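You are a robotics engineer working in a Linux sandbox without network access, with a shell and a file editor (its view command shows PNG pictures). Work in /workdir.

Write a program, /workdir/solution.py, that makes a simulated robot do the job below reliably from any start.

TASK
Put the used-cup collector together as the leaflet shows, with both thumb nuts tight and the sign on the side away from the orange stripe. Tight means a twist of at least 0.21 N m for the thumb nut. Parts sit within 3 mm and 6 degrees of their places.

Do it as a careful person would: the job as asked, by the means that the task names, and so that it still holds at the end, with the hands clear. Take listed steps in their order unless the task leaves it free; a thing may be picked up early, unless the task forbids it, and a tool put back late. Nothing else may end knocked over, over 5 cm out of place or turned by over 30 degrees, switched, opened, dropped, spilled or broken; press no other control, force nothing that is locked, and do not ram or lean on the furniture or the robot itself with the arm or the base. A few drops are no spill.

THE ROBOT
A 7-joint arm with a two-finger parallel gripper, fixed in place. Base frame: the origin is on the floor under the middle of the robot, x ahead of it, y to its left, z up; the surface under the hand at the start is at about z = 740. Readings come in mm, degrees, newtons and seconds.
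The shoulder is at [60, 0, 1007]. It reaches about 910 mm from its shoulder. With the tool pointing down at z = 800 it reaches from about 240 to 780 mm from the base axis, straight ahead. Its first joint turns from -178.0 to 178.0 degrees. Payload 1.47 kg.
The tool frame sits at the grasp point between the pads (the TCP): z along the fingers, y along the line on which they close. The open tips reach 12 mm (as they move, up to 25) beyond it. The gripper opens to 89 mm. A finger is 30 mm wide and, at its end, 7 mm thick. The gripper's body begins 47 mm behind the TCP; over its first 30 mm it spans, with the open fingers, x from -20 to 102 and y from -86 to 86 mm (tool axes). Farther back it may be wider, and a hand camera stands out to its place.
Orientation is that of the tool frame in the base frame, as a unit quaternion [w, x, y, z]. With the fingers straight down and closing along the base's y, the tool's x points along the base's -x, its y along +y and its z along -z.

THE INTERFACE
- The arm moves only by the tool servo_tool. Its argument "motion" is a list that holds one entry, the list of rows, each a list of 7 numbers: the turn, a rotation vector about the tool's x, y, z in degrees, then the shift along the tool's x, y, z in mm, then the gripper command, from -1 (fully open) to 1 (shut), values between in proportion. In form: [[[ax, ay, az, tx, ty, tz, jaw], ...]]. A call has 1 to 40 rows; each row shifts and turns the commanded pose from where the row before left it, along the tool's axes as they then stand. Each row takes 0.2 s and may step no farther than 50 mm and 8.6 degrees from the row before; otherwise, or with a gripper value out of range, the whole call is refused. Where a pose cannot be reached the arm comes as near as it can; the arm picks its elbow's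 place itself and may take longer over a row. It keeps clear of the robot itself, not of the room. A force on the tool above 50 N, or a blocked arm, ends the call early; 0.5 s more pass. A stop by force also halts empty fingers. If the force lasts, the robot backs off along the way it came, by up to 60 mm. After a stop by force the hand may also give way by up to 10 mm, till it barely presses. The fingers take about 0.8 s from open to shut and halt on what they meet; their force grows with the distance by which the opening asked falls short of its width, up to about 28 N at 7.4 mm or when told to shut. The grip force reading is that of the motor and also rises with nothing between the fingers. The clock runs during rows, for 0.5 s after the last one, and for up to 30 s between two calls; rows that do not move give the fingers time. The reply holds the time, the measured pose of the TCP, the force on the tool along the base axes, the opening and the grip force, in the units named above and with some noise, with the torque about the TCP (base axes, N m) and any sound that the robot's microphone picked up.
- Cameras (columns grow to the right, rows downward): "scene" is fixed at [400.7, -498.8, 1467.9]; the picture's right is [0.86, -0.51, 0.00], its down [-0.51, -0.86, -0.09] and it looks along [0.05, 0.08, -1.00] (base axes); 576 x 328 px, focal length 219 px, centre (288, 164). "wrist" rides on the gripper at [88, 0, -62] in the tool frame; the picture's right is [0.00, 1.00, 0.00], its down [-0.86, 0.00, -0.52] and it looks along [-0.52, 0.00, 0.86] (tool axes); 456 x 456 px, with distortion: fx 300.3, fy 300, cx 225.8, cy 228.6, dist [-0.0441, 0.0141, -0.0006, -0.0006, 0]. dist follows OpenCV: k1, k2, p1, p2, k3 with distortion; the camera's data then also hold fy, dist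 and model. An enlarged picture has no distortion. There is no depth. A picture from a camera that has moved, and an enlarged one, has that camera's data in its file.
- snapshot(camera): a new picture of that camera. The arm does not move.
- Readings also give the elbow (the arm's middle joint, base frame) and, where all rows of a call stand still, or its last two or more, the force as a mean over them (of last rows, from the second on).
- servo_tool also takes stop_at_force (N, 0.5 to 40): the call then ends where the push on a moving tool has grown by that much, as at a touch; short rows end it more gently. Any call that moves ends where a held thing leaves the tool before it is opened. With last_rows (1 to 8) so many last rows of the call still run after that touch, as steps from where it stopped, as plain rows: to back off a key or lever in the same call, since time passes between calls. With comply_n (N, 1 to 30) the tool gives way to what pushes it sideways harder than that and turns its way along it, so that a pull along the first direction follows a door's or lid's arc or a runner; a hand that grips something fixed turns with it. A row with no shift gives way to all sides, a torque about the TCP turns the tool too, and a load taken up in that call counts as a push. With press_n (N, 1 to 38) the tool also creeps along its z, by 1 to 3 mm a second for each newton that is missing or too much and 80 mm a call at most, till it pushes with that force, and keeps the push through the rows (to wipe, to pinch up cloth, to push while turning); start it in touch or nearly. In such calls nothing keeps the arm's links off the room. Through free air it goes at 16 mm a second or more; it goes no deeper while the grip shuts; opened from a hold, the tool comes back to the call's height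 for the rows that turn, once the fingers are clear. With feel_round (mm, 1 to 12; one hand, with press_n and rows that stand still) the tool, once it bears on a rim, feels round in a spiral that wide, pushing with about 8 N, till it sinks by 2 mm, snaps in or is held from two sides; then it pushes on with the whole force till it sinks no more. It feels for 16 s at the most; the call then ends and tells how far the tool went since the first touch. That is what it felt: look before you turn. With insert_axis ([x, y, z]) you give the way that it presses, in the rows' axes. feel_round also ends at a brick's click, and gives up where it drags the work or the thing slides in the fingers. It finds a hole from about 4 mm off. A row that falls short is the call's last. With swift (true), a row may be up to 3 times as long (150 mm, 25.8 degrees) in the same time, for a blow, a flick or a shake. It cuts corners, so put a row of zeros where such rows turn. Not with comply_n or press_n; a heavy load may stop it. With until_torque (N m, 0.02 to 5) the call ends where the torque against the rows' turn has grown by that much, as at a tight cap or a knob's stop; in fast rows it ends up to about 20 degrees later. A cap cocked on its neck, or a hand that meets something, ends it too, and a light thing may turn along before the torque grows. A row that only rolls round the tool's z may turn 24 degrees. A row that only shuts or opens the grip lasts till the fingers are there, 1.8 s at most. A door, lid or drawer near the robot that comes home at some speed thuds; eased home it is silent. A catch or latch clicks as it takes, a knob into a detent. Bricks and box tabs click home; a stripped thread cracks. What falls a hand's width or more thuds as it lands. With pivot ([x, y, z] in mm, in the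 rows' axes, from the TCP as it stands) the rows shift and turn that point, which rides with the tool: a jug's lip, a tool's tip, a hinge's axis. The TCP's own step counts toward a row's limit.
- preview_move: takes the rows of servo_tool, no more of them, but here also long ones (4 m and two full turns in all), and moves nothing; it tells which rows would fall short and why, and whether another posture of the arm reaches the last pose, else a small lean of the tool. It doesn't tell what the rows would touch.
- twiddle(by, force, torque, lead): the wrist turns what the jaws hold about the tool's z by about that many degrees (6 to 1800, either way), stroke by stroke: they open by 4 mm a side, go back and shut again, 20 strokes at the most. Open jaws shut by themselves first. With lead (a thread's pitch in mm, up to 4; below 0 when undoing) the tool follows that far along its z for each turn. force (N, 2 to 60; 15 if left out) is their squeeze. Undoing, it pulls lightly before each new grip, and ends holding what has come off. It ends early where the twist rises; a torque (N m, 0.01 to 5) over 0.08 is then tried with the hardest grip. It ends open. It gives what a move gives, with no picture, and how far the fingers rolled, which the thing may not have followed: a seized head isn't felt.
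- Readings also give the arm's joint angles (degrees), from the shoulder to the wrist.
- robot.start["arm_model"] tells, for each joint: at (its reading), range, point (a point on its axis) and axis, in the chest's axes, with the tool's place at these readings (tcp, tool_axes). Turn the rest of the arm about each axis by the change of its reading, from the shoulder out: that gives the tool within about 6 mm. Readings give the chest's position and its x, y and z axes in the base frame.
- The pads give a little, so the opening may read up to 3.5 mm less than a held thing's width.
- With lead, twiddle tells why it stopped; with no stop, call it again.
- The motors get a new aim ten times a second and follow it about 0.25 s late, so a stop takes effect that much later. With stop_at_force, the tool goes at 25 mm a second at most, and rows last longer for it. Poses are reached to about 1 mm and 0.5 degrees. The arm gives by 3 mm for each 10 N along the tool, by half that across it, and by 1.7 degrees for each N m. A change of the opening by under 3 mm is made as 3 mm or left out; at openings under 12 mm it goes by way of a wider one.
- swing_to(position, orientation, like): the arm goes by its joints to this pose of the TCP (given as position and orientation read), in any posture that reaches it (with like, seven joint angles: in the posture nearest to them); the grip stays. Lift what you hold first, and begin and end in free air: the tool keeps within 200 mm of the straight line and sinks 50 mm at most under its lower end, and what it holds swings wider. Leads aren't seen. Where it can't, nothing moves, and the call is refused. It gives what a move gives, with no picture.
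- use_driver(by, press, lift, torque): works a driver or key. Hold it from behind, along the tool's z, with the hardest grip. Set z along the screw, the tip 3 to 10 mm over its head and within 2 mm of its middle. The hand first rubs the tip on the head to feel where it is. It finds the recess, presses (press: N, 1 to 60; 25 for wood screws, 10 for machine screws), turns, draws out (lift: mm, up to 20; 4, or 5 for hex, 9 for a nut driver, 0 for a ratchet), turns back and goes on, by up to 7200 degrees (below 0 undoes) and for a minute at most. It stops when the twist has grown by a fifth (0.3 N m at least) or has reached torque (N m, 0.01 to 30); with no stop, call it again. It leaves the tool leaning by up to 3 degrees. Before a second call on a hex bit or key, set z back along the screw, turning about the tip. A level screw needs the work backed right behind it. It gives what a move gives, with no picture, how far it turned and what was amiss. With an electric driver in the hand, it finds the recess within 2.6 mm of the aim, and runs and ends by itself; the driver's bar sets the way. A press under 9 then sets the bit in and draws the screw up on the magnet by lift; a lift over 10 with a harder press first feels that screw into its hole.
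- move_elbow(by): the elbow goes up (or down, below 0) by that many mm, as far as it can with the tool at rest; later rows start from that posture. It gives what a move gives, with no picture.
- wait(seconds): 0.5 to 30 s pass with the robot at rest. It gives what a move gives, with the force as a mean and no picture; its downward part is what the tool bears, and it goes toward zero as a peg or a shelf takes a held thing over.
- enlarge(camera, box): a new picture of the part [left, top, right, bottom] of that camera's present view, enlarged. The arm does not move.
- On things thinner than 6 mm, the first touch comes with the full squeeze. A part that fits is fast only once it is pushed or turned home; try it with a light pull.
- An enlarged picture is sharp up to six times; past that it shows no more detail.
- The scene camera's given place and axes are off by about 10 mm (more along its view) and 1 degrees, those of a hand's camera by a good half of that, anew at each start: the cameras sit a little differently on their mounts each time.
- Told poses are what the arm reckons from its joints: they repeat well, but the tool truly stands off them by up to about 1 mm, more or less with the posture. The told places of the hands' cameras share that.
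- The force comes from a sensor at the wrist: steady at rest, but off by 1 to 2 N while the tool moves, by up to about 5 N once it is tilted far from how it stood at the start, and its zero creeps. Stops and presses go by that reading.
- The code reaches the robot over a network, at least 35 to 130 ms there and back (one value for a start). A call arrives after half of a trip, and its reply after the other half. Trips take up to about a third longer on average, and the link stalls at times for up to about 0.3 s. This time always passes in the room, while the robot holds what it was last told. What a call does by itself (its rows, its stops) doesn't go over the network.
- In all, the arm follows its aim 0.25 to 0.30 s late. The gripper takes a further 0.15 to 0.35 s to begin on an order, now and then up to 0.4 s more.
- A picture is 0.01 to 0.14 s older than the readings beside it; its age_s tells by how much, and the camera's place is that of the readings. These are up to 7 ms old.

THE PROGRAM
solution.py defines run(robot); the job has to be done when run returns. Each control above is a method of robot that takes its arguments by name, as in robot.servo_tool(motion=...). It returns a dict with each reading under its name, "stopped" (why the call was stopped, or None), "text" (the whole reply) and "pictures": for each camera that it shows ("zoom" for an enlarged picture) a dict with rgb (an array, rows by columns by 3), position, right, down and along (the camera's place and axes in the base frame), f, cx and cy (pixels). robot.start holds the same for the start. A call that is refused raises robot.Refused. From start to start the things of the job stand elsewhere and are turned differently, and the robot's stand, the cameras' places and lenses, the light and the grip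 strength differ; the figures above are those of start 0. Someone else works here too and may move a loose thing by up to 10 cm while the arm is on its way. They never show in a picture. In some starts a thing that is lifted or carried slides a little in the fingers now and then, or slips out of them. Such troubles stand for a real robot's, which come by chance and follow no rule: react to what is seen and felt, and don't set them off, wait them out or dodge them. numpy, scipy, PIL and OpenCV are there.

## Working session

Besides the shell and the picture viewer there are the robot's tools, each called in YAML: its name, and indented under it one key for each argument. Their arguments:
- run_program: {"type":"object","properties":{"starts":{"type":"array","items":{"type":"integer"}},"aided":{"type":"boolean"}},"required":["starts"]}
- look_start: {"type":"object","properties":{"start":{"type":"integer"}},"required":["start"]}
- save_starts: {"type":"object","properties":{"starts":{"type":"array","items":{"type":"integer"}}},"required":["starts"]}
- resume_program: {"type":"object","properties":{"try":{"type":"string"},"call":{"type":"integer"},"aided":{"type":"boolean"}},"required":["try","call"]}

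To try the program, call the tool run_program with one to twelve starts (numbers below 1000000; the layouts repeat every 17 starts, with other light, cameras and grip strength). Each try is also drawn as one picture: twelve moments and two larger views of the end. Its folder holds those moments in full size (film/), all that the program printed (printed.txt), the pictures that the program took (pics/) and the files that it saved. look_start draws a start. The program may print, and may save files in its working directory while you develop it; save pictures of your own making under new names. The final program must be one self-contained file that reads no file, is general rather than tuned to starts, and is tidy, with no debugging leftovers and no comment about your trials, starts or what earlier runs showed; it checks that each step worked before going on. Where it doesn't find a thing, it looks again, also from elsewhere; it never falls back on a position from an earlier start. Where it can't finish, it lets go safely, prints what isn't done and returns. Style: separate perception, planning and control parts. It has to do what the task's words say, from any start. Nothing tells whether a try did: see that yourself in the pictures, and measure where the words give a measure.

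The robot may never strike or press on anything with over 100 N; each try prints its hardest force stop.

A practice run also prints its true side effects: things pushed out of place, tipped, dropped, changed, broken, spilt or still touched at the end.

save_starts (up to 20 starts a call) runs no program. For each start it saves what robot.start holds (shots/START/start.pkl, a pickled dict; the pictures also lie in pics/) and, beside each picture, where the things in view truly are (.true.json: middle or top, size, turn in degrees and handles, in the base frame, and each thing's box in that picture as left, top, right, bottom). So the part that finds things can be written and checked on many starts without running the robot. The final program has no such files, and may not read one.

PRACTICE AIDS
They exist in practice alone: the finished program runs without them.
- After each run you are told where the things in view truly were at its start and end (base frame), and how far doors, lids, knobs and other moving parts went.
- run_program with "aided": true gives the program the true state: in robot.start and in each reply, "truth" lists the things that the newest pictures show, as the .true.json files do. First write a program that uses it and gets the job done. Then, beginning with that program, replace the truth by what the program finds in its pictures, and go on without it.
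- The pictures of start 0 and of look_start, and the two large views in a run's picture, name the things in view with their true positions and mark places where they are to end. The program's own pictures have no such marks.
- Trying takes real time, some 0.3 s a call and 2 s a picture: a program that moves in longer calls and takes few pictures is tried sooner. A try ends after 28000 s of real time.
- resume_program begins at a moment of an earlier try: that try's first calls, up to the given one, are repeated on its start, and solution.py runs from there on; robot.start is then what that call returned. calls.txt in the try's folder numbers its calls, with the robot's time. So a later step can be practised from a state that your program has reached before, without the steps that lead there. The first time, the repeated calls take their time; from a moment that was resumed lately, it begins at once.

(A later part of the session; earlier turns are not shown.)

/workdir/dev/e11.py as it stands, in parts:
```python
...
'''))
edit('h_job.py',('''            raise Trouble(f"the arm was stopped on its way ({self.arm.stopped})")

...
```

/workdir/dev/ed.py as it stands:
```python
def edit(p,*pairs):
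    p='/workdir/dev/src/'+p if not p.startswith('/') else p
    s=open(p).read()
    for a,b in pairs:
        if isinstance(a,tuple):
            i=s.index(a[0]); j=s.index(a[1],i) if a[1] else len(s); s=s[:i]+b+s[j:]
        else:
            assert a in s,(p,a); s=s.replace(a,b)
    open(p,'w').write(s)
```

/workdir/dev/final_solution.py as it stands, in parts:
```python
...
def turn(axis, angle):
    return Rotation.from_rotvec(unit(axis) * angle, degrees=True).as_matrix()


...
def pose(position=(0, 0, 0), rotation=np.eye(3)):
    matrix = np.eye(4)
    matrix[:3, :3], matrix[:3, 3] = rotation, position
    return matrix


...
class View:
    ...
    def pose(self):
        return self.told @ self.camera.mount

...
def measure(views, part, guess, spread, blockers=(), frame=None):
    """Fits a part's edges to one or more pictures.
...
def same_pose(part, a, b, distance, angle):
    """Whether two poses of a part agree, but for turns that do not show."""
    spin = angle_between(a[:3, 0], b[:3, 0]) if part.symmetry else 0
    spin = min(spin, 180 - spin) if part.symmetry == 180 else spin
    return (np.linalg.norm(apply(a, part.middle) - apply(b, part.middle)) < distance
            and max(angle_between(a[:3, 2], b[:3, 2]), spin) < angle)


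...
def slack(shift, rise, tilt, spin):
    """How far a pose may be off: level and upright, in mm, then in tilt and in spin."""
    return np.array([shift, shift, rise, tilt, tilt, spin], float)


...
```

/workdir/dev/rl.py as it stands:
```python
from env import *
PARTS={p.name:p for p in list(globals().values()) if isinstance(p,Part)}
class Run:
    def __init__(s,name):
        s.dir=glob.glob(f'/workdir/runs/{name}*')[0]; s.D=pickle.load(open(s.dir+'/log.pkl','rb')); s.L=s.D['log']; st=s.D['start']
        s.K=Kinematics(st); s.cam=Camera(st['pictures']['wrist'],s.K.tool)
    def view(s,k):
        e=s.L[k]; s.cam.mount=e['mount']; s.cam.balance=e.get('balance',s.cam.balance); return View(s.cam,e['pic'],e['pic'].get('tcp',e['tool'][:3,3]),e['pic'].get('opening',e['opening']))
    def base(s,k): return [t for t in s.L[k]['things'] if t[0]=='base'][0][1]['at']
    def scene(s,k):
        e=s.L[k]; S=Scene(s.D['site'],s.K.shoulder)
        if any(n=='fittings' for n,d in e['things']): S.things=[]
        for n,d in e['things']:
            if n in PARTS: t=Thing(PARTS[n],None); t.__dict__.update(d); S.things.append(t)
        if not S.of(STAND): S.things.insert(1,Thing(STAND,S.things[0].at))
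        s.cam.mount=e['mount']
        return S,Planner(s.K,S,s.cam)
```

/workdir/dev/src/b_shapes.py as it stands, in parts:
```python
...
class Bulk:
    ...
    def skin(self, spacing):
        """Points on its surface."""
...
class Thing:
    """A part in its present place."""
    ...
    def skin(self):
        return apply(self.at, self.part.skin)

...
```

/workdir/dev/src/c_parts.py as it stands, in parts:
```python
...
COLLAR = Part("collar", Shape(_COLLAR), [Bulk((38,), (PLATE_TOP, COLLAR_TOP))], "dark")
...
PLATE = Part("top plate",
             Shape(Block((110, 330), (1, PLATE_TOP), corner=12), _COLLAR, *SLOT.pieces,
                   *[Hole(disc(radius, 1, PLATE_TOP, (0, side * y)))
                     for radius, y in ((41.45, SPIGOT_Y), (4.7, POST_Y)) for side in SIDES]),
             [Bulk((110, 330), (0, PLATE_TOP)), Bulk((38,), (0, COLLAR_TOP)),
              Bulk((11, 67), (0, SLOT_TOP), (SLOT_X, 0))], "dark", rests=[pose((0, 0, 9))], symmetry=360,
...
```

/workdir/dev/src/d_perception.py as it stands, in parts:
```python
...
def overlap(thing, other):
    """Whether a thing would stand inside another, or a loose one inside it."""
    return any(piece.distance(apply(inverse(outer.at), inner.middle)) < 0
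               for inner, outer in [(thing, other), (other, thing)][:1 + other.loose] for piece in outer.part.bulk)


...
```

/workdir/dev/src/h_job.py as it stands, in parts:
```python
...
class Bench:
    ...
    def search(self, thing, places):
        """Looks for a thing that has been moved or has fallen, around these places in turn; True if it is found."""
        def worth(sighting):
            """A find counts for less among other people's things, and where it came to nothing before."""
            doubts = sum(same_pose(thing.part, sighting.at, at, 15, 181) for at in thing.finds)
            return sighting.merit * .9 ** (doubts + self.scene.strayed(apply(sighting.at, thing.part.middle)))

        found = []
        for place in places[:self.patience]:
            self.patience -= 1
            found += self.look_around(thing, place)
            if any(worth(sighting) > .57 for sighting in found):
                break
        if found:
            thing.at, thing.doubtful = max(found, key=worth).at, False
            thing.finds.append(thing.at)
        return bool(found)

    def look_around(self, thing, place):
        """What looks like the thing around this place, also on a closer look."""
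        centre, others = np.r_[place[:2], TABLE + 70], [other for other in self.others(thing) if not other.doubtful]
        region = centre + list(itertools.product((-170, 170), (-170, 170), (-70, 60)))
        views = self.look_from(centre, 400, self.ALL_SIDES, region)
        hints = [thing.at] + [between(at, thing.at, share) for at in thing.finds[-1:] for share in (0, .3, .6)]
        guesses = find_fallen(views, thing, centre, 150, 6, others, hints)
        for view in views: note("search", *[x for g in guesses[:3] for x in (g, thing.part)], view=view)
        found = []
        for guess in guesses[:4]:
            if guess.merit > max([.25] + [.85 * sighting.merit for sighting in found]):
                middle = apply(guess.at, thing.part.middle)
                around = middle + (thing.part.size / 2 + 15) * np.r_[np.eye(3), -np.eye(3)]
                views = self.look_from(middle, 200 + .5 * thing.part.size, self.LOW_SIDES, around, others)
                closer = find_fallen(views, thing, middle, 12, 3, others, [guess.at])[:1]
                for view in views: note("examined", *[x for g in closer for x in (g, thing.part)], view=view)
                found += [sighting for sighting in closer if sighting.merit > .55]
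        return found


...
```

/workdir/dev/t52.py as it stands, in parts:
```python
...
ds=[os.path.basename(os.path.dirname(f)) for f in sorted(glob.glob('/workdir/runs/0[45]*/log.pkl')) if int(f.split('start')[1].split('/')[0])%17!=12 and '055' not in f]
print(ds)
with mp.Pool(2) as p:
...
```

```bash
cd /workdir/dev; python -c "
import cv2,numpy as np
a=[cv2.resize(cv2.imread('../runs/056_start194/n%03d.png'%k),(560,560)) for k in (41,44)]
cv2.imwrite('m.png',np.hstack(a))"; sed -n '/^class Sighting/,/^class Ground/p' src/d_perception.py; sed -n '/def edge_match/,/def paint_match/p' src/d_perception.py; sed -n '/^def find(/,/^def overlap/p' src/d_perception.py
```

```text
class Sighting:
    """A part's pose as some pictures show it, with the share of its edges that were found there."""

    def __init__(self, views, part, at, blockers):
        self.at, seen = at, []
        # Pictures from different postures disagree by a fraction of a millimetre.
        play = np.array(list(itertools.product(np.arange(-.9, 1, .3) if len(views) > 1 else [0], repeat=2)))
        for view in views:
            points, normals = view.outline(part.shape, at, blockers=blockers)
            tried = apply(at, points) + (play @ view.pose[:3, :2].T)[:, None]
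            edges, clear = view.edge_match(tried, normals)
            seen.append((edges.max(), view.crosswise_match(tried, normals).max(),
                         view.paint_match(part.paint, apply(at, part.flecks))[0],
                         clear.mean() * len(points) / max(len(view.outline(part.shape, at)[0]), 1)))
        shown = np.array(seen)[:, 3]
        self.edges, self.crosswise, paint, self.in_view = np.average(seen, 0, shown + 1e-6)
        enough = np.minimum(shown / .3, 1).sum() / min(len(views), 2)
        self.merit = self.edges * min(1, .5 + paint) * min(1, enough)


def measure(views, part, guess, spread, blockers=(), frame=None):
    """Fits a part's edges to one or more pictures.

    `spread` is how far the guess may be off, as a twist in `frame` (the part's middle, level, if left out).
    """
    frame = pose(apply(guess, part.middle)) if frame is None else frame
    spread, local = np.maximum(spread, 1e-3), inverse(frame) @ guess

    def placed(values):
        return frame @ twist(values) @ local

    def outlines(values, spacing):
        every = [(view, *view.outline(part.shape, placed(values), spacing, blockers)) for view in views]
        return [outline for outline in every if len(outline[1]) >= 12]

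    def narrow():
        """Narrows the spread down by trying many poses on ever less blurred edges."""
        random = np.random.default_rng(0)
        values, scatter = np.zeros(6), np.diag(spread ** 2.)
        for remaining in range(6, 0, -1):
            tried = np.vstack([values, random.multivariate_normal(values, scatter, 500)])
            turns = Rotation.from_rotvec(tried[:, 3:], degrees=True).as_matrix()
            merit = -.002 * ((tried / spread) ** 2).sum(1)
            for view, points, normals in outlines(values, 8):
                moved = apply(frame, apply(local, points) @ turns.transpose(0, 2, 1) + tried[:, None, :3])
                blur = np.clip(.4 * np.abs(np.diff(view.project(moved[:40]), axis=0)).mean(), 1, 2 * remaining)
                match, in_view = view.edge_match(moved, normals, blur)
                merit += match * np.sqrt(in_view / max(in_view[0], .05)).clip(0, 1) / len(views)
            best = tried[np.argsort(-merit)[:20]]
            values, scatter = best[:5].mean(0), np.cov(best.T) + .02 * scatter
        return values

    def settle(values):
        """Moves the pose till the part's outline lies on the pictures' edges."""
        for reach in (5, 4, 3, 3, 2.5, 2.5):
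            stiffness, pull = np.diag(2 / spread ** 2), -2 * values / spread ** 2
            for view, points, normals in outlines(values, 5):
                pixels = view.project(apply(placed(values), points))
                offsets, weights = view.nearest_edges(pixels, normals, reach)
                weights = weights / (1 + (offsets / (.35 * reach)) ** 2) ** 1.5
                effect = np.array([((view.project(apply(placed(values + nudge), points)) - pixels) * normals).sum(1)
                                   for nudge in 1e-3 * np.eye(6)]) / 1e-3
                stiffness, pull = stiffness + (effect * weights) @ effect.T, pull + (effect * weights) @ offsets
            values = values + np.linalg.solve(stiffness, pull)
        return Sighting(views, part, placed(values), blockers)

    near, far = settle(np.zeros(6)), settle(narrow())
    return far if far.edges > near.edges + .015 else near


class Ground:
    def edge_match(self, points, normals, blur=0):
        """How well sets of points lie on edges with these normals (up to 1), and the share in view."""
        found, clear = self.read(self.directions(blur), self.project(points))
        wanted = np.c_[normals[:, 0] ** 2 - normals[:, 1] ** 2, 2 * normals[:, 0] * normals[:, 1]]
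        count = clear.sum(-1)
        return ((found * wanted).sum(-1) * clear).sum(-1) / np.maximum(count, 12), count / max(len(normals), 1)

    def crosswise_match(self, points, normals, blur=0):
        """The same for the edges that run across most others: on mere long lines, these find nothing."""
        doubled = (normals @ [1, 1j]) ** 2
        crosswise = (doubled * doubled.sum().conj()).real < 0
        return self.edge_match(points[..., crosswise, :], normals[crosswise], blur)[0]

    def paint_match(self, name, points):
def find(views, part, places, step, taken, count=1):
    """The poses of up to `count` parts of a kind that lie flat on the table, apart from the things `taken`."""
    found, spread = [], slack(5, 4, 3, 3) if part is PLATE else slack(5, 1.5, 1.5, 6)
    for rest in part.rests:
        for guess in candidates(views, part, ways_to_lie(part, rest), places, step, 2, 2 + 2 * count):
            paints = [(view, *view.paint_match(part.paint, apply(guess, part.flecks))) for view in views]
            showing = sorted((item for item in paints if item[2] > .75),
                             key=lambda item: -item[1] / item[0].scale(guess[:3, 3]))
            sightings = sorted((measure([view], part, guess, spread) for view, _, _ in showing[:3]),
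                               key=lambda sighting: -sighting.merit)[:2]
            if len(sightings) == 2 and same_pose(part, sightings[0].at, sightings[1].at, 10, 15):
                found.append((np.mean([sighting.merit for sighting in sightings]), sightings[0].at))
        chosen = []
        for merit, at in sorted(found, key=lambda item: -item[0]):
            others = taken + [Thing(part, other) for _, other in chosen]
            if merit > .48 and len(chosen) < count and not any(overlap(Thing(part, at), other) for other in others):
                chosen.append((merit, at))
        if len(chosen) == count and chosen[-1][0] > .68:
            break
    return [right_way_round(views, part, at) for _, at in chosen]


def ways_to_fall(part):
    """The ways a part may come to lie among other things, in steps fine enough for a search."""
    if part is PLATE:
        return ways_to_lie(part, np.eye(4))
    step = 15 if part.size > 80 else 30
    ways = [turn(Z, angle) @ turn(Y, tilt) for tilt in range(0, 91 if part in (TUBE, SIGN) else 181, step)
            for angle in np.linspace(0, 360, max(1, int(360 * np.sin(np.radians(tilt)) / step)), endpoint=False)]
    if part is SIGN:
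        ways += [turn(Z, angle) @ turn(Y, tilt) @ turn(Z, roll) for angle in range(0, 180, step)
                 for tilt, roll in [(0, 0)] + [(90, roll) for roll in range(step, 180, step)]]
    resting = [way[:3, :3] for rest in part.rests if step > 15 for way in ways_to_lie(part, rest)]
    return [pose(rotation=way) for way in ways + resting]


def find_fallen(views, thing, centre, reach, step, others, hints=()):
    """Sightings of a thing that lies anyhow near a place, the best first; `hints` are poses to try as well.

    It may lie on the table, on the other things, or in its seat.
    """
    part = thing.part
    solids = [(Bulk((4000, 4000), (0, TABLE)), np.eye(4))] + [(bulk, o.at) for o in others for bulk in o.part.bulk]
    places = grid(pose(centre * [1, 1, 0]), (-reach, reach + 1), (-reach, reach + 1), step)
    guesses = candidates(views, part, ways_to_fall(part), places, step, 2, 16, Ground(centre, others)) + list(hints)
    if thing.seat is not None and np.linalg.norm((thing.seat[:3, 3] - centre)[:2]) < reach + 20:
        guesses += [thing.seat, shifted(thing.seat, 8 * Z)]
    sightings = []
    for guess in guesses if len(views) > 1 else ():
        sighting = measure(views, part, guess, slack(step * .7 + 1, part.size / 30 + 1, 7, 7), others)
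        sighting.merit = min(sighting.merit, .3 + sighting.crosswise)
        if thing.seat is None or np.linalg.norm((sighting.at - thing.seat)[:3, 3]) > 12:
            points = apply(sighting.at, part.shape.edges(np.array([300., 0, 0]), 5)[0])
            sunk = -min(bulk.distance(apply(inverse(at), points)).min() for bulk, at in solids)
            sighting.merit /= 1 + (max(sunk - part.size / 35, 0) / 4) ** 2
        sighting.at = right_way_round(views, part, sighting.at)
        sightings.append(sighting)
    distinct = []
    for sighting in sorted(sightings, key=lambda other: -other.merit):
        if not any(same_pose(part, sighting.at, other.at, 10, 180) for other in distinct):
            distinct.append(sighting)
    return distinct


def overlap(thing, other):
```

View /workdir/dev/m.png

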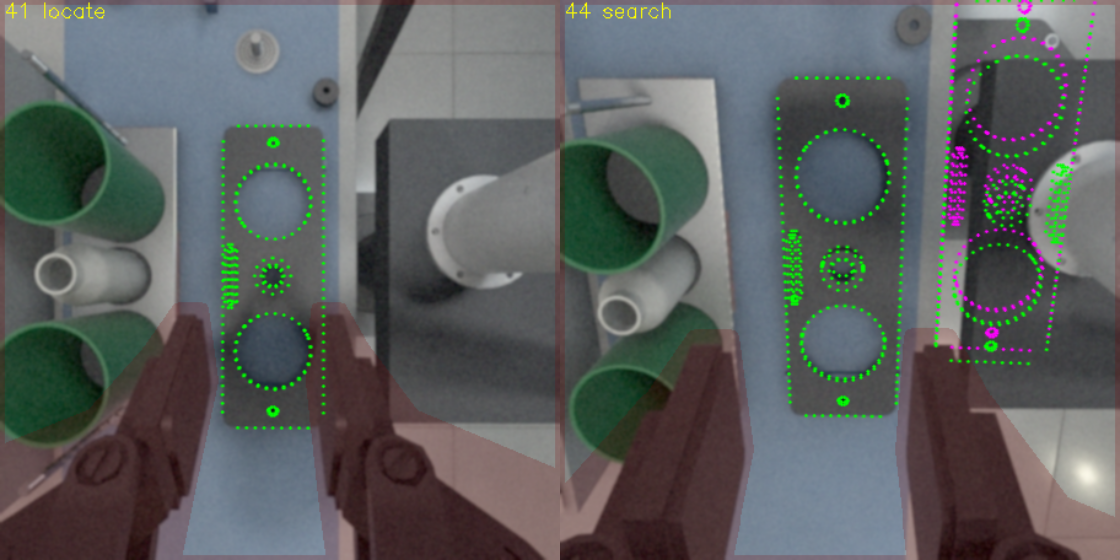

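```bash
cd /workdir/dev; sed -n '/^class Part/,/^class Thing/p' src/b_shapes.py; grep -n -A8 "^PLATE = " src/c_parts.py; cat > t53.py <<'EOF'
from rl import *
import multiprocessing as mp, os
def one(d):
    try: R=Run(d)
    except Exception: return None
    for k,e in enumerate(R.L):
        if e['tag']=='locate' and e['items'][0][0]=='top plate':
            S,P=R.scene(k); v=R.view(k); at=e['items'][0][1]; others=[t for t in S.things if t.part is not PLATE]
            true=measure([v],PLATE,at,slack(4,3,3,3),others); bad=[]
            for dx,dy,a in (0,20,0),(0,-30,0),(0,50,0),(0,-82,0),(0,100,0),(15,0,0),(-25,10,0),(0,20,8),(40,-40,0),(0,-16,0):
                s=measure([v],PLATE,at@pose((dx,dy,0),turn(Z,a)),slack(4,3,3,3),others)
                if not same_pose(PLATE,s.at,true.at,3,3): bad.append((round(s.merit,2),round(s.crosswise,2),dx,dy))
            return d,round(true.merit,2),round(true.crosswise,2),max(bad),max(b[1] for b in bad)
ds=[os.path.basename(os.path.dirname(f)) for f in sorted(glob.glob('/workdir/runs/0[45]*/log.pkl')) if '055' not in f]
with mp.Pool(2) as p:
    for o in sorted((o for o in p.imap_unordered(one,ds) if o),key=lambda o:o[1]): print(o[0],*map(float,o[1:3]),[float(x) for x in o[3]],float(o[4]))
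EOF
OMP_NUM_THREADS=1 OPENBLAS_NUM_THREADS=1 timeout 570 python t53.py
```

```text
class Part:
    """A kind of thing: its looks, the room it takes, the ways it can lie on the table and how it is held.

    Its frame has the origin under its middle and z up, as it stands in the collector.
    """

    def __init__(self, name, shape, bulk, paint=None, painted=None, rests=(np.eye(4),), symmetry=0, landmark=None,
                 grips=(), stopovers=None):
        self.name, self.shape, self.bulk, self.paint = name, shape, bulk, paint
        self.rests, self.grips = rests, [*grips, *(grip.cramped() for grip in grips)]  # the usual ones come first
        self.stopovers = stopovers or rests[:2]  # the ways it may be set down to be taken anew
        self.symmetry = symmetry  # the turn about z after which it looks the same; 0 if it is round
        self.landmark = landmark  # a round piece of it that is quick to find, and where that sits
        self.skin = np.vstack([piece.skin(15) for piece in bulk])
        low, high = self.skin.min(0), self.skin.max(0)
        self.middle, self.size = (low + high) / 2, np.linalg.norm(high - low)
        tried = np.random.default_rng(0).uniform(low, high, (6000, 3))
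        self.flecks = tried[(painted or shape).contains(tried)][:40] if paint else None  # points that show its paint


class Thing:
43:PLATE = Part("top plate",
44-             Shape(Block((110, 330), (1, PLATE_TOP), corner=12), _COLLAR, *SLOT.pieces,
45-                   *[Hole(disc(radius, 1, PLATE_TOP, (0, side * y)))
46-                     for radius, y in ((41.45, SPIGOT_Y), (4.7, POST_Y)) for side in SIDES]),
47-             [Bulk((110, 330), (0, PLATE_TOP)), Bulk((38,), (0, COLLAR_TOP)),
48-              Bulk((11, 67), (0, SLOT_TOP), (SLOT_X, 0))], "dark", rests=[pose((0, 0, 9))], symmetry=360,
49-             landmark=(COLLAR, (0, 0, 0)),
50-             grips=[Grip((0, 0, 14), 6, 38, 46, spins=(0, 180, 90, 270), leans=(0, -5, 5, -10, 10))])
51-NUT = Part("thumb nut",
056_start194 0.49 0.5 [0.37, 0.26, 0.0, -30.0] 0.26
053_start194 0.5 0.47 [0.37, 0.31, 0.0, 20.0] 0.31
041_start148 0.56 0.54 [0.27, 0.22, -25.0, 10.0] 0.22
042_start156 0.57 0.54 [0.4, 0.33, 0.0, 20.0] 0.36
053_start192 0.57 0.52 [0.55, 0.41, 0.0, 20.0] 0.41
040_start141 0.58 0.59 [0.46, 0.33, 0.0, 20.0] 0.33
046_start167 0.6 0.58 [0.4, 0.35, 0.0, 20.0] 0.35
053_start196 0.63 0.51 [0.53, 0.4, 0.0, 20.0] 0.4
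053_start195 0.64 0.61 [0.52, 0.4, 0.0, 20.0] 0.4
042_start163 0.65 0.6 [0.56, 0.46, 0.0, 20.0] 0.46
040_start143 0.66 0.62 [0.4, 0.19, 0.0, 20.0] 0.39
040_start142 0.67 0.61 [0.53, 0.41, 0.0, -30.0] 0.41
041_start146 0.67 0.6 [0.51, 0.39, 0.0, 20.0] 0.47
046_start165 0.67 0.61 [0.51, 0.39, 0.0, 20.0] 0.39
053_start190 0.67 0.61 [0.57, 0.38, 0.0, 20.0] 0.38
056_start216 0.67 0.58 [0.59, 0.51, 15.0, 0.0] 0.51
042_start158 0.68 0.66 [0.65, 0.52, -25.0, 10.0] 0.52
041_start153 0.69 0.68 [0.37, 0.33, -25.0, 10.0] 0.33
040_start140 0.7 0.64 [0.53, 0.41, 0.0, 20.0] 0.45
042_start154 0.7 0.61 [0.53, 0.3, 0.0, 20.0] 0.3
041_start147 0.71 0.63 [0.57, 0.46, 0.0, 20.0] 0.46
041_start150 0.71 0.69 [0.47, 0.35, 0.0, 20.0] 0.35
042_start159 0.71 0.64 [0.45, 0.44, -25.0, 10.0] 0.44
041_start149 0.72 0.67 [0.54, 0.41, 0.0, 20.0] 0.41
046_start166 0.73 0.68 [0.5, 0.34, 0.0, 20.0] 0.34
046_start169 0.73 0.68 [0.55, 0.44, 0.0, 20.0] 0.44
053_start193 0.73 0.65 [0.54, 0.36, 0.0, 20.0] 0.4
056_start199 0.73 0.64 [0.61, 0.41, -25.0, 10.0] 0.48
041_start152 0.74 0.7 [0.65, 0.57, 0.0, 20.0] 0.57
042_start157 0.74 0.67 [0.56, 0.41, 0.0, -30.0] 0.43
046_start164 0.74 0.6 [0.68, 0.53, -25.0, 10.0] 0.53
046_start168 0.75 0.66 [0.57, 0.44, 0.0, 20.0] 0.44
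040_start144 0.76 0.78 [0.62, 0.56, 0.0, 20.0] 0.56
040_start145 0.76 0.61 [0.27, 0.03, 0.0, 50.0] 0.2
042_start162 0.76 0.64 [0.62, 0.39, 0.0, -30.0] 0.39
041_start151 0.77 0.74 [0.52, 0.35, 0.0, 20.0] 0.41
042_start155 0.78 0.73 [0.6, 0.41, 0.0, 20.0] 0.44
```

```bash
cd /workdir/dev; python - <<'EOF'
from ed import edit
edit('b_shapes.py',
('''                 grips=(), stopovers=None):
''','''                 grips=(), stopovers=None, convincing=.55):
'''),
('''        self.skin = np.vstack([piece.skin(15) for piece in bulk])
''','''        self.convincing = convincing  # the merit from which a search takes a sighting for the part
        self.skin = np.vstack([piece.skin(15) for piece in bulk])
'''))
edit('c_parts.py',
('''             landmark=(COLLAR, (0, 0, 0)),
''','''             landmark=(COLLAR, (0, 0, 0)), convincing=.45,  # its slot hardly shows, and nothing else is like it
'''))
edit('d_perception.py',
('''            if merit > .48 and len(chosen) < count and not any(overlap(Thing(part, at), other) for other in others):
''','''            apart = not any(overlap(Thing(part, at), other) for other in others)
            if merit > part.convincing - .07 and len(chosen) < count and apart:
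'''))
edit('h_job.py',
('''worth(sighting) > .57 for''','''worth(sighting) > thing.part.convincing + .02 for'''),
('''if sighting.merit > .55]''','''if sighting.merit > thing.part.convincing]'''))
EOF
diff -r src_bak11 src; python - <<'EOF'
import glob,re
# scores of plate sightings in searches that were not at the plate's true (best) place
worst=[]
for f in sorted(glob.glob('/workdir/runs/0[345]*/notes.txt')):
    for l in open(f):
        if 'search: top plate' in l:
            s=re.findall(r'm([\d.]+) e[\d.]+ v[\d.]+ at\[(.*?)\]',l)
            worst+=[(float(m),f[14:26],p) for m,p in s[1:]]
print(len(worst),sorted(worst)[::-1][:6])
EOF
sed -i 's/    R=Run(d)/    try: R=Run(d)\n    except EOFError: return []/; s/^print(ds)/ds=ds[16:]/' t52.py; OMP_NUM_THREADS=1 OPENBLAS_NUM_THREADS=1 timeout 540 python t52.py | cut -c1-250; echo done $?
```

```text
diff -r src_bak11/b_shapes.py src/b_shapes.py
181c181
<                  grips=(), stopovers=None):
---
>                  grips=(), stopovers=None, convincing=.55):
186a187
>         self.convincing = convincing  # the merit from which a search takes a sighting for the part
diff -r src_bak11/c_parts.py src/c_parts.py
49c49
<              landmark=(COLLAR, (0, 0, 0)),
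---
>              landmark=(COLLAR, (0, 0, 0)), convincing=.45,  # its slot hardly shows, and nothing else is like it
diff -r src_bak11/d_perception.py src/d_perception.py
396c396,397
<             if merit > .48 and len(chosen) < count and not any(overlap(Thing(part, at), other) for other in others):
---
>             apart = not any(overlap(Thing(part, at), other) for other in others)
>             if merit > part.convincing - .07 and len(chosen) < count and apart:
diff -r src_bak11/e_kinematics.py src/e_kinematics.py
15a16
>     MAST = (-72, -55, -22, -15), (-35.5, -41.5, -41.5, -50)  # by the first joint, how far back the second may lean
59a61
>         within &= joints[1] > np.interp(joints[0], *self.MAST)  # the elbow keeps clear of the robot's own mast
diff -r src_bak11/h_job.py src/h_job.py
216c216
<             if any(worth(sighting) > .57 for sighting in found):
---
>             if any(worth(sighting) > thing.part.convincing + .02 for sighting in found):
239c239
<                 found += [sighting for sighting in closer if sighting.merit > .55]
---
>                 found += [sighting for sighting in closer if sighting.merit > thing.part.convincing]
36 [(0.37, '040_start145', ' -0.9  -0.6 144.8'), (0.34, '040_start143', ' -1.3   0.1 143.8'), (0.33, '040_start144', '  0.2   0.2 144.3'), (0.31, '040_start145', '-123.4   10.2   15.7'), (0.3, '040_start142', ' -0.7   0.5 142.2'), (0.3, '036_start112', ' -1.5   0.2 141.8')]
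done 0
```

```bash
cd /workdir/dev; cp final_solution.py final_v054.py; python final.py && cp final_solution.py ../solution.py && python -m py_compile ../solution.py; md5sum ../solution.py; diff final_v054.py ../solution.py | grep -c '^[<>]'; grep -cE "note\(|pickle|development" ../solution.py; pgrep -fa "t5[0-9].py"
```

```text
2109 lines; long: []
unused: ['_', '__init__', 'run']
edges {'eye'}
[] []
34cb438401a89450d17fdc12d6a84798  ../solution.py
14
0
```

run_program:
  starts: [207,208,209,210,211,212,213,214,215,233]

```text
start 207: the program ran to its end; ended at 1096 s after 464 calls; force stops 0; side effects: none; picture: runs/057_start207/film.png
truly, at the start (base frame, mm): drain bottle middle [485.0, -409.0, 800.0], turned -89.0 degrees; top plate middle [345.0, -150.0, 761.0], turned -90.0 degrees; cup tube middle [348.0, 191.0, 805.0], turned -2.0 degrees; cup tube middle [521.0, 173.0, 805.0], turned 160.0 degrees; drain funnel middle [568.0, -462.0, 775.0], turned 166.0 degrees; strainer middle [363.0, -370.0, 752.0], turned -82.0 degrees; cup sign middle [416.0, -485.0, 795.0], turned -90.0 degrees; thumb nut middle [348.0, -453.0, 747.0], turned -136.0 degrees; cup collector leaflet middle [691.0, -152.0, 973.0], turned -90.0 degrees; cup collector base middle [510.0, -150.0, 824.0], turned -90.0 degrees
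truly, at the end (base frame, mm): drain bottle middle [510.0, -150.0, 814.0], turned 17.0 degrees; top plate middle [510.0, -150.0, 895.0], turned -90.0 degrees; cup tube middle [510.0, -69.0, 819.0], turned -32.0 degrees; cup tube middle [510.0, -232.0, 819.0], turned -20.0 degrees; drain funnel middle [510.0, -150.0, 903.0], turned -119.0 degrees; strainer middle [511.0, -150.0, 939.0], turned 142.0 degrees; cup sign middle [556.0, -151.0, 945.0], turned -90.0 degrees; thumb nut middle [510.0, -3.0, 897.0], turned -177.0 degrees; thumb nut middle [509.0, -297.0, 897.0], turned -77.0 degrees; cup collector leaflet middle [691.0, -152.0, 973.0], turned -90.0 degrees; cup collector base middle [509.0, -150.0, 824.0], turned -90.0 degrees
truly, parts that move: brown tea-break box left inner wall turns from 90 (shut) to 0 (open) degrees: 0 at the start, 0 to 0 on the way, 0 at the end; brown tea-break box left outer wall turns from 90 (shut) to 0 (open) degrees: -0 at the start, -0 to -0 on the way, -0 at the end; brown tea-break box left back ear turns from 90 (shut) to 0 (open) degrees: 0 at the start, 0 to 0 on the way, 0 at the end; brown tea-break box left lid wing turns from 90 (shut) to 0 (open) degrees: 0 at the start, 0 to 0 on the way, 0 at the end
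The collector is put together.

start 208: the program ran to its end; ended at 1051 s after 484 calls; force stops 0; side effects: none; picture: runs/057_start208/film.png
truly, at the start (base frame, mm): drain bottle middle [208.0, -571.0, 800.0], turned -100.0 degrees; top plate middle [308.0, -262.0, 761.0], turned 48.0 degrees; cup tube middle [502.0, -57.0, 805.0], turned 3.0 degrees; cup tube middle [583.0, -201.0, 805.0], turned 163.0 degrees; drain funnel middle [300.0, -774.0, 775.0], turned -23.0 degrees; strainer middle [225.0, -687.0, 752.0], turned -166.0 degrees; cup sign middle [93.0, -567.0, 795.0], turned -135.0 degrees; thumb nut middle [141.0, -429.0, 747.0], turned -65.0 degrees; thumb nut middle [60.0, -474.0, 747.0], turned 115.0 degrees; cup collector leaflet middle [526.0, -526.0, 973.0], turned -135.0 degrees; cup collector base middle [396.0, -396.0, 824.0], turned -135.0 degrees; tap bonnet middle [707.0, -43.0, 763.0], turned -135.0 degrees; grey tap button middle [700.0, 49.0, 748.0], turned -135.0 degrees
truly, at the end (base frame, mm): top plate middle [396.0, -397.0, 895.0], turned -135.0 degrees; cup tube middle [454.0, -338.0, 819.0], turned -43.0 degrees; cup tube middle [338.0, -454.0, 819.0], turned -92.0 degrees; drain funnel middle [396.0, -397.0, 903.0], turned 22.0 degrees; strainer middle [396.0, -397.0, 939.0], turned 134.0 degrees; cup sign middle [427.0, -427.0, 945.0], turned -135.0 degrees; thumb nut middle [292.0, -500.0, 897.0], turned 137.0 degrees; thumb nut middle [500.0, -292.0, 898.0], turned -106.0 degrees; cup collector leaflet middle [526.0, -526.0, 973.0], turned -135.0 degrees; cup collector base middle [396.0, -396.0, 824.0], turned -135.0 degrees
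truly, parts that move: brown tea-break box left inner wall turns from 90 (shut) to 0 (open) degrees: 0 at the start, 0 to 0 on the way, 0 at the end
Trying again: the cup tube is not where it was.
The collector is put together.

start 209: the program ran to its end; ended at 1047 s after 471 calls; force stops 0; side effects: none; picture: runs/057_start209/film.png
truly, at the start (base frame, mm): drain bottle middle [342.0, -292.0, 800.0], turned -12.0 degrees; top plate middle [308.0, -77.0, 761.0], turned -92.0 degrees; cup tube middle [289.0, 207.0, 805.0], turned 135.0 degrees; cup tube middle [474.0, 308.0, 805.0], turned 51.0 degrees; drain funnel middle [444.0, -433.0, 760.0], turned -49.0 degrees; strainer middle [624.0, -316.0, 752.0], turned -77.0 degrees; cup sign middle [367.0, -385.0, 795.0], turned -90.0 degrees; thumb nut middle [305.0, -408.0, 747.0], turned 80.0 degrees; thumb nut middle [232.0, -326.0, 747.0], turned 43.0 degrees; green tea pack middle [310.0, -560.0, 749.0], turned -86.0 degrees; brown tea-break box left inner wall middle [193.0, -686.0, 741.0], turned to 0.0 degrees (shut 90.0, open 0.0); brown tea-break box left wall top middle [193.0, -720.0, 741.0], turned to 0.0 degrees (shut 90.0, open 0.0); brown tea-break box left outer wall middle [193.0, -755.0, 741.0], turned to -0.0 degrees (shut 90.0, open 0.0)
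truly, at the end (base frame, mm): top plate middle [461.0, -50.0, 895.0], turned -90.0 degrees; cup tube middle [459.0, -132.0, 819.0], turned -45.0 degrees; cup tube middle [460.0, 32.0, 819.0], turned 157.0 degrees; drain funnel middle [461.0, -49.0, 903.0], turned -128.0 degrees; strainer middle [461.0, -50.0, 939.0], turned 13.0 degrees; cup sign middle [506.0, -50.0, 945.0], turned 90.0 degrees; thumb nut middle [460.0, 97.0, 897.0], turned -64.0 degrees; thumb nut middle [460.0, -197.0, 897.0], turned 170.0 degrees; cup collector leaflet middle [644.0, -50.0, 973.0], turned -90.0 degrees; cup collector base middle [460.0, -50.0, 824.0], turned -90.0 degrees
truly, parts that move: brown tea-break box left inner wall turns from 90 (shut) to 0 (open) degrees: 0 at the start, 0 to 0 on the way, 0 at the end; brown tea-break box left wall top turns from 90 (shut) to 0 (open) degrees: 0 at the start, 0 to 0 on the way, 0 at the end; brown tea-break box left outer wall turns from 90 (shut) to 0 (open) degrees: -0 at the start, -0 to -0 on the way, -0 at the end; brown tea-break box left front ear turns from 90 (shut) to 0 (open) degrees: -0 at the start, -0 to -0 on the way, -0 at the end
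The collector is put together.

start 210: the program ran to its end; ended at 1068 s after 487 calls; force stops 0; side effects: none; picture: runs/057_start210/film.png
truly, at the start (base frame, mm): drain bottle middle [547.0, -172.0, 800.0], turned -82.0 degrees; top plate middle [395.0, 50.0, 761.0], turned -90.0 degrees; cup tube middle [362.0, 405.0, 805.0], turned -133.0 degrees; cup tube middle [541.0, 305.0, 805.0], turned 51.0 degrees; drain funnel middle [734.0, -206.0, 775.0], turned -57.0 degrees; strainer middle [399.0, -200.0, 752.0], turned -53.0 degrees; cup sign middle [466.0, -285.0, 795.0], turned -90.0 degrees; thumb nut middle [394.0, -307.0, 747.0], turned -36.0 degrees; thumb nut middle [473.0, -169.0, 747.0], turned -149.0 degrees; cup collector base middle [560.0, 50.0, 824.0], turned -90.0 degrees; cup collector leaflet middle [744.0, 50.0, 973.0], turned -90.0 degrees; tap bonnet middle [530.0, 520.0, 763.0], turned -90.0 degrees
truly, at the end (base frame, mm): drain bottle middle [560.0, 49.0, 814.0], turned -97.0 degrees; top plate middle [560.0, 50.0, 895.0], turned -90.0 degrees; cup tube middle [560.0, 132.0, 819.0], turned -74.0 degrees; cup tube middle [560.0, -32.0, 819.0], turned 6.0 degrees; drain funnel middle [560.0, 50.0, 903.0], turned 78.0 degrees; strainer middle [560.0, 50.0, 939.0], turned -83.0 degrees; cup sign middle [603.0, 50.0, 945.0], turned -90.0 degrees; thumb nut middle [560.0, 197.0, 897.0], turned 53.0 degrees; thumb nut middle [560.0, -97.0, 897.0], turned -165.0 degrees; cup collector leaflet middle [744.0, 50.0, 973.0], turned -90.0 degrees; cup collector base middle [560.0, 50.0, 824.0], turned -90.0 degrees
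truly, parts that move: brown tea-break box left inner wall turns from 90 (shut) to 0 (open) degrees: 0 at the start, 0 to 0 on the way, 0 at the end; brown tea-break box left back ear turns from 90 (shut) to 0 (open) degrees: 0 at the start, 0 to 0 on the way, 0 at the end; brown tea-break box left lid wing turns from 90 (shut) to 0 (open) degrees: 0 at the start, 0 to 0 on the way, 0 at the end; brown tea-break box left wall top turns from 90 (shut) to 0 (open) degrees: 0 at the start, 0 to 0 on the way, 0 at the end; brown tea-break box left outer wall turns from 90 (shut) to 0 (open) degrees: -0 at the start, -0 to -0 on the way, -0 at the end
Trying again: the cup tube is not where it was.
The collector is put together.

start 211: the program ran to its end; ended at 1058 s after 464 calls; force stops 0; side effects: none; picture: runs/057_start211/film.png
truly, at the start (base frame, mm): drain bottle middle [453.0, -208.0, 800.0], turned -87.0 degrees; top plate middle [295.0, 50.0, 761.0], turned -90.0 degrees; cup tube middle [275.0, 349.0, 805.0], turned 141.0 degrees; cup tube middle [419.0, 308.0, 805.0], turned 11.0 degrees; drain funnel middle [510.0, -299.0, 775.0], turned 178.0 degrees; strainer middle [314.0, -206.0, 752.0], turned -28.0 degrees; cup sign middle [366.0, -285.0, 795.0], turned -90.0 degrees; thumb nut middle [237.0, -155.0, 747.0], turned 105.0 degrees; thumb nut middle [321.0, -286.0, 747.0], turned 69.0 degrees; cup collector leaflet middle [645.0, 48.0, 973.0], turned -91.0 degrees; cup collector base middle [460.0, 50.0, 824.0], turned -90.0 degrees
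truly, at the end (base frame, mm): drain bottle middle [460.0, 50.0, 814.0], turned 168.0 degrees; top plate middle [460.0, 51.0, 895.0], turned -90.0 degrees; cup tube middle [460.0, 132.0, 819.0], turned 110.0 degrees; cup tube middle [460.0, -32.0, 819.0], turned -79.0 degrees; drain funnel middle [460.0, 52.0, 903.0], turned -32.0 degrees; strainer middle [460.0, 51.0, 939.0], turned 166.0 degrees; cup sign middle [505.0, 51.0, 945.0], turned -90.0 degrees; thumb nut middle [460.0, -97.0, 897.0], turned -110.0 degrees; thumb nut middle [460.0, 197.0, 897.0], turned 30.0 degrees; cup collector leaflet middle [645.0, 48.0, 973.0], turned -91.0 degrees; cup collector base middle [460.0, 50.0, 824.0], turned -90.0 degrees
truly, parts that move: brown tea-break box left inner wall turns from 90 (shut) to 0 (open) degrees: 0 at the start, 0 to 0 on the way, 0 at the end
The collector is put together.

start 212: the program ran to its end; ended at 944 s after 426 calls; force stops 0; side effects: none; picture: runs/057_start212/film.png
truly, at the start (base frame, mm): drain bottle middle [190.0, -652.0, 800.0], turned 48.0 degrees; top plate middle [266.0, -248.0, 758.0], turned -135.0 degrees; cup tube middle [432.0, 19.0, 805.0], turned -4.0 degrees; cup tube middle [566.0, -204.0, 805.0], turned 85.0 degrees; drain funnel middle [125.0, -549.0, 775.0], turned 123.0 degrees; strainer middle [-8.0, -476.0, 752.0], turned -130.0 degrees; cup sign middle [22.0, -567.0, 795.0], turned -135.0 degrees; thumb nut middle [54.0, -437.0, 747.0], turned 20.0 degrees; thumb nut middle [87.0, -368.0, 747.0], turned -12.0 degrees; cup collector base middle [325.0, -396.0, 824.0], turned -135.0 degrees; cup collector leaflet middle [455.0, -526.0, 973.0], turned -135.0 degrees
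truly, at the end (base frame, mm): top plate middle [325.0, -396.0, 895.0], turned -135.0 degrees; cup tube middle [383.0, -338.0, 819.0], turned -124.0 degrees; cup tube middle [266.0, -453.0, 819.0], turned -171.0 degrees; drain funnel middle [325.0, -396.0, 903.0], turned -161.0 degrees; strainer middle [325.0, -397.0, 939.0], turned 125.0 degrees; cup sign middle [357.0, -428.0, 945.0], turned -135.0 degrees; thumb nut middle [221.0, -500.0, 897.0], turned -43.0 degrees; thumb nut middle [429.0, -292.0, 897.0], turned 8.0 degrees; cup collector leaflet middle [455.0, -526.0, 973.0], turned -135.0 degrees; cup collector base middle [325.0, -396.0, 824.0], turned -135.0 degrees
truly, parts that move: brown tea-break box left inner wall turns from 90 (shut) to 0 (open) degrees: 0 at the start, 0 to 0 on the way, 0 at the end; brown tea-break box left wall top turns from 90 (shut) to 0 (open) degrees: 0 at the start, 0 to 0 on the way, 0 at the end; brown tea-break box left back ear turns from 90 (shut) to 0 (open) degrees: 0 at the start, 0 to 0 on the way, 0 at the end; brown tea-break box left outer wall turns from 90 (shut) to 0 (open) degrees: -0 at the start, -0 to -0 on the way, -0 at the end; brown tea-break box left lid wing turns from 90 (shut) to 0 (open) degrees: 0 at the start, 0 to 0 on the way, 0 at the end
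The collector is put together.

start 213: the program ran to its end; ended at 1002 s after 447 calls; force stops 0; side effects: none; picture: runs/057_start213/film.png
truly, at the start (base frame, mm): drain bottle middle [236.0, -576.0, 800.0], turned -133.0 degrees; top plate middle [377.0, -226.0, 757.0], turned -133.0 degrees; cup tube middle [598.0, -6.0, 805.0], turned -134.0 degrees; cup tube middle [726.0, -193.0, 805.0], turned 65.0 degrees; drain funnel middle [327.0, -670.0, 775.0], turned -44.0 degrees; strainer middle [215.0, -424.0, 752.0], turned -149.0 degrees; cup sign middle [128.0, -531.0, 795.0], turned -135.0 degrees; thumb nut middle [162.0, -323.0, 747.0], turned -36.0 degrees; thumb nut middle [134.0, -399.0, 747.0], turned -50.0 degrees; cup collector base middle [431.0, -361.0, 824.0], turned -135.0 degrees; tap bonnet middle [742.0, -7.0, 763.0], turned -135.0 degrees; cup collector leaflet middle [561.0, -491.0, 973.0], turned -135.0 degrees; drip float middle [679.0, 141.0, 752.0], turned -135.0 degrees
truly, at the end (base frame, mm): top plate middle [431.0, -361.0, 895.0], turned -135.0 degrees; cup tube middle [489.0, -303.0, 819.0], turned 137.0 degrees; cup tube middle [373.0, -419.0, 819.0], turned -130.0 degrees; drain funnel middle [432.0, -362.0, 903.0], turned 1.0 degrees; strainer middle [432.0, -362.0, 939.0], turned 91.0 degrees; cup sign middle [463.0, -393.0, 945.0], turned 45.0 degrees; thumb nut middle [535.0, -256.0, 897.0], turned 9.0 degrees; thumb nut middle [327.0, -465.0, 897.0], turned 168.0 degrees; cup collector leaflet middle [561.0, -491.0, 973.0], turned -135.0 degrees; cup collector base middle [431.0, -360.0, 824.0], turned -135.0 degrees
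truly, parts that move: brown tea-break box left inner wall turns from 90 (shut) to 0 (open) degrees: 0 at the start, 0 to 0 on the way, 0 at the end; brown tea-break box left wall top turns from 90 (shut) to 0 (open) degrees: 0 at the start, 0 to 0 on the way, 0 at the end; brown tea-break box left lid wing turns from 90 (shut) to 0 (open) degrees: 0 at the start, 0 to 0 on the way, 0 at the end; brown tea-break box left outer wall turns from 90 (shut) to 0 (open) degrees: -0 at the start, -0 to -0 on the way, -0 at the end
The collector is put together.

start 214: the program ran to its end; ended at 964 s after 432 calls; force stops 0; side effects: none; picture: runs/057_start214/film.png
truly, at the start (base frame, mm): drain bottle middle [253.0, -534.0, 800.0], turned -41.0 degrees; top plate middle [315.0, -244.0, 761.0], turned -135.0 degrees; cup tube middle [637.0, -29.0, 805.0], turned 29.0 degrees; cup tube middle [711.0, -210.0, 805.0], turned 84.0 degrees; drain funnel middle [376.0, -721.0, 775.0], turned 153.0 degrees; strainer middle [209.0, -455.0, 752.0], turned -147.0 degrees; cup sign middle [128.0, -531.0, 795.0], turned -135.0 degrees; thumb nut middle [128.0, -436.0, 747.0], turned -124.0 degrees; thumb nut middle [61.0, -496.0, 747.0], turned 128.0 degrees; green tea pack middle [-35.0, -615.0, 749.0], turned -131.0 degrees; brown tea-break box left inner wall middle [-208.0, -621.0, 741.0], turned to 0.0 degrees (shut 90.0, open 0.0); brown tea-break box left wall top middle [-232.0, -645.0, 741.0], turned to 0.0 degrees (shut 90.0, open 0.0)
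truly, at the end (base frame, mm): top plate middle [431.0, -360.0, 895.0], turned -135.0 degrees; cup tube middle [489.0, -303.0, 819.0], turned -76.0 degrees; cup tube middle [373.0, -418.0, 819.0], turned -21.0 degrees; drain funnel middle [432.0, -360.0, 903.0], turned 78.0 degrees; strainer middle [431.0, -360.0, 939.0], turned -57.0 degrees; cup sign middle [463.0, -392.0, 945.0], turned -135.0 degrees; thumb nut middle [327.0, -464.0, 897.0], turned -23.0 degrees; thumb nut middle [535.0, -257.0, 897.0], turned -79.0 degrees; cup collector leaflet middle [561.0, -491.0, 973.0], turned -135.0 degrees; cup collector base middle [431.0, -360.0, 824.0], turned -135.0 degrees
truly, parts that move: brown tea-break box left inner wall turns from 90 (shut) to 0 (open) degrees: 0 at the start, 0 to 0 on the way, 0 at the end; brown tea-break box left wall top turns from 90 (shut) to 0 (open) degrees: 0 at the start, 0 to 0 on the way, 0 at the end; brown tea-break box left back ear turns from 90 (shut) to 0 (open) degrees: 0 at the start, 0 to 0 on the way, 0 at the end; brown tea-break box left outer wall turns from 90 (shut) to 0 (open) degrees: -0 at the start, -0 to -0 on the way, -0 at the end; brown tea-break box left lid wing turns from 90 (shut) to 0 (open) degrees: 0 at the start, 0 to 0 on the way, 0 at the end; brown tea-break box left front ear turns from 90 (shut) to 0 (open) degrees: -0 at the start, -0 to -0 on the way, -0 at the end
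The collector is put together.

start 215: the program ran to its end; ended at 1128 s after 499 calls; force stops 0; side effects: none; picture: runs/057_start215/film.png
truly, at the start (base frame, mm): drain bottle middle [212.0, -519.0, 800.0], turned -139.0 degrees; top plate middle [243.0, -244.0, 761.0], turned -132.0 degrees; cup tube middle [437.0, -82.0, 805.0], turned 145.0 degrees; cup tube middle [645.0, -130.0, 805.0], turned 137.0 degrees; drain funnel middle [116.0, -561.0, 775.0], turned -32.0 degrees; strainer middle [181.0, -674.0, 752.0], turned -154.0 degrees; cup sign middle [57.0, -531.0, 795.0], turned -135.0 degrees; thumb nut middle [162.0, -481.0, 747.0], turned 57.0 degrees; thumb nut middle [28.0, -500.0, 747.0], turned -95.0 degrees; green tea pack middle [-106.0, -615.0, 749.0], turned -131.0 degrees; brown tea-break box left inner wall middle [-278.0, -621.0, 741.0], turned to 0.0 degrees (shut 90.0, open 0.0); brown tea-break box left wall top middle [-303.0, -645.0, 741.0], turned to 0.0 degrees (shut 90.0, open 0.0); brown tea-break box left outer wall middle [-327.0, -670.0, 741.0], turned to -0.0 degrees (shut 90.0, open 0.0); brown tea-break box left back ear middle [-270.0, -739.0, 741.0], turned to 0.0 degrees (shut 90.0, open 0.0); brown tea-break box left front ear middle [-396.0, -613.0, 741.0], turned to -0.0 degrees (shut 90.0, open 0.0); brown tea-break box left lid wing middle [-214.0, -811.0, 741.0], turned to 0.0 degrees (shut 90.0, open 0.0)
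truly, at the end (base frame, mm): top plate middle [361.0, -360.0, 895.0], turned -135.0 degrees; cup tube middle [302.0, -418.0, 819.0], turned 100.0 degrees; cup tube middle [419.0, -303.0, 819.0], turned -118.0 degrees; drain funnel middle [361.0, -361.0, 903.0], turned 28.0 degrees; strainer middle [361.0, -361.0, 939.0], turned 86.0 degrees; cup sign middle [393.0, -393.0, 945.0], turned -135.0 degrees; thumb nut middle [256.0, -464.0, 897.0], turned 114.0 degrees; thumb nut middle [464.0, -257.0, 897.0], turned 35.0 degrees; cup collector leaflet middle [490.0, -491.0, 973.0], turned -135.0 degrees; cup collector base middle [360.0, -361.0, 824.0], turned -135.0 degrees
truly, parts that move: brown tea-break box left inner wall turns from 90 (shut) to 0 (open) degrees: 0 at the start, 0 to 0 on the way, 0 at the end; brown tea-break box left wall top turns from 90 (shut) to 0 (open) degrees: 0 at the start, 0 to 0 on the way, 0 at the end; brown tea-break box left outer wall turns from 90 (shut) to 0 (open) degrees: -0 at the start, -0 to -0 on the way, -0 at the end; brown tea-break box left back ear turns from 90 (shut) to 0 (open) degrees: 0 at the start, 0 to 0 on the way, 0 at the end; brown tea-break box left front ear turns from 90 (shut) to 0 (open) degrees: -0 at the start, -0 to -0 on the way, -0 at the end; brown tea-break box left lid wing turns from 90 (shut) to 0 (open) degrees: 0 at the start, 0 to 0 on the way, 0 at the end
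Trying again: the strainer is not where it was.
The collector is put together.

start 233: the program ran to its end; ended at 1043 s after 459 calls; force stops 0; side effects: none; picture: runs/057_start233/film.png
truly, at the start (base frame, mm): drain bottle middle [495.0, -273.0, 800.0], turned -6.0 degrees; top plate middle [269.0, -12.0, 760.0], turned -91.0 degrees; cup tube middle [351.0, 252.0, 805.0], turned 170.0 degrees; cup tube middle [498.0, 317.0, 805.0], turned 59.0 degrees; drain funnel middle [454.0, -332.0, 760.0], turned 110.0 degrees; strainer middle [345.0, -241.0, 752.0], turned -108.0 degrees; cup sign middle [367.0, -385.0, 795.0], turned -90.0 degrees; thumb nut middle [246.0, -379.0, 747.0], turned 42.0 degrees; thumb nut middle [585.0, -378.0, 747.0], turned 82.0 degrees; cup collector leaflet middle [644.0, -50.0, 973.0], turned -90.0 degrees; green tea pack middle [310.0, -560.0, 749.0], turned -86.0 degrees; cup collector base middle [460.0, -50.0, 824.0], turned -90.0 degrees
truly, at the end (base frame, mm): drain bottle middle [460.0, -50.0, 814.0], turned 114.0 degrees; top plate middle [460.0, -50.0, 895.0], turned -90.0 degrees; cup tube middle [460.0, -131.0, 819.0], turned 96.0 degrees; cup tube middle [459.0, 33.0, 819.0], turned 164.0 degrees; drain funnel middle [460.0, -50.0, 903.0], turned 30.0 degrees; strainer middle [460.0, -50.0, 939.0], turned 177.0 degrees; cup sign middle [504.0, -50.0, 945.0], turned -90.0 degrees; thumb nut middle [460.0, 97.0, 897.0], turned 123.0 degrees; thumb nut middle [460.0, -197.0, 897.0], turned 170.0 degrees; cup collector leaflet middle [644.0, -50.0, 973.0], turned -90.0 degrees; cup collector base middle [460.0, -50.0, 824.0], turned -90.0 degrees
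truly, parts that move: brown tea-break box left lid wing turns from 90 (shut) to 0 (open) degrees: 0 at the start, 0 to 0 on the way, 0 at the end; brown tea-break box left inner wall turns from 90 (shut) to 0 (open) degrees: 0 at the start, 0 to 0 on the way, 0 at the end; brown tea-break box left wall top turns from 90 (shut) to 0 (open) degrees: 0 at the start, 0 to 0 on the way, 0 at the end; brown tea-break box left outer wall turns from 90 (shut) to 0 (open) degrees: -0 at the start, -0 to -0 on the way, -0 at the end; brown tea-break box left back ear turns from 90 (shut) to 0 (open) degrees: 0 at the start, 0 to 0 on the way, 0 at the end; brown tea-break box left front ear turns from 90 (shut) to 0 (open) degrees: -0 at the start, -0 to -0 on the way, -0 at the end
The collector is put together.
```

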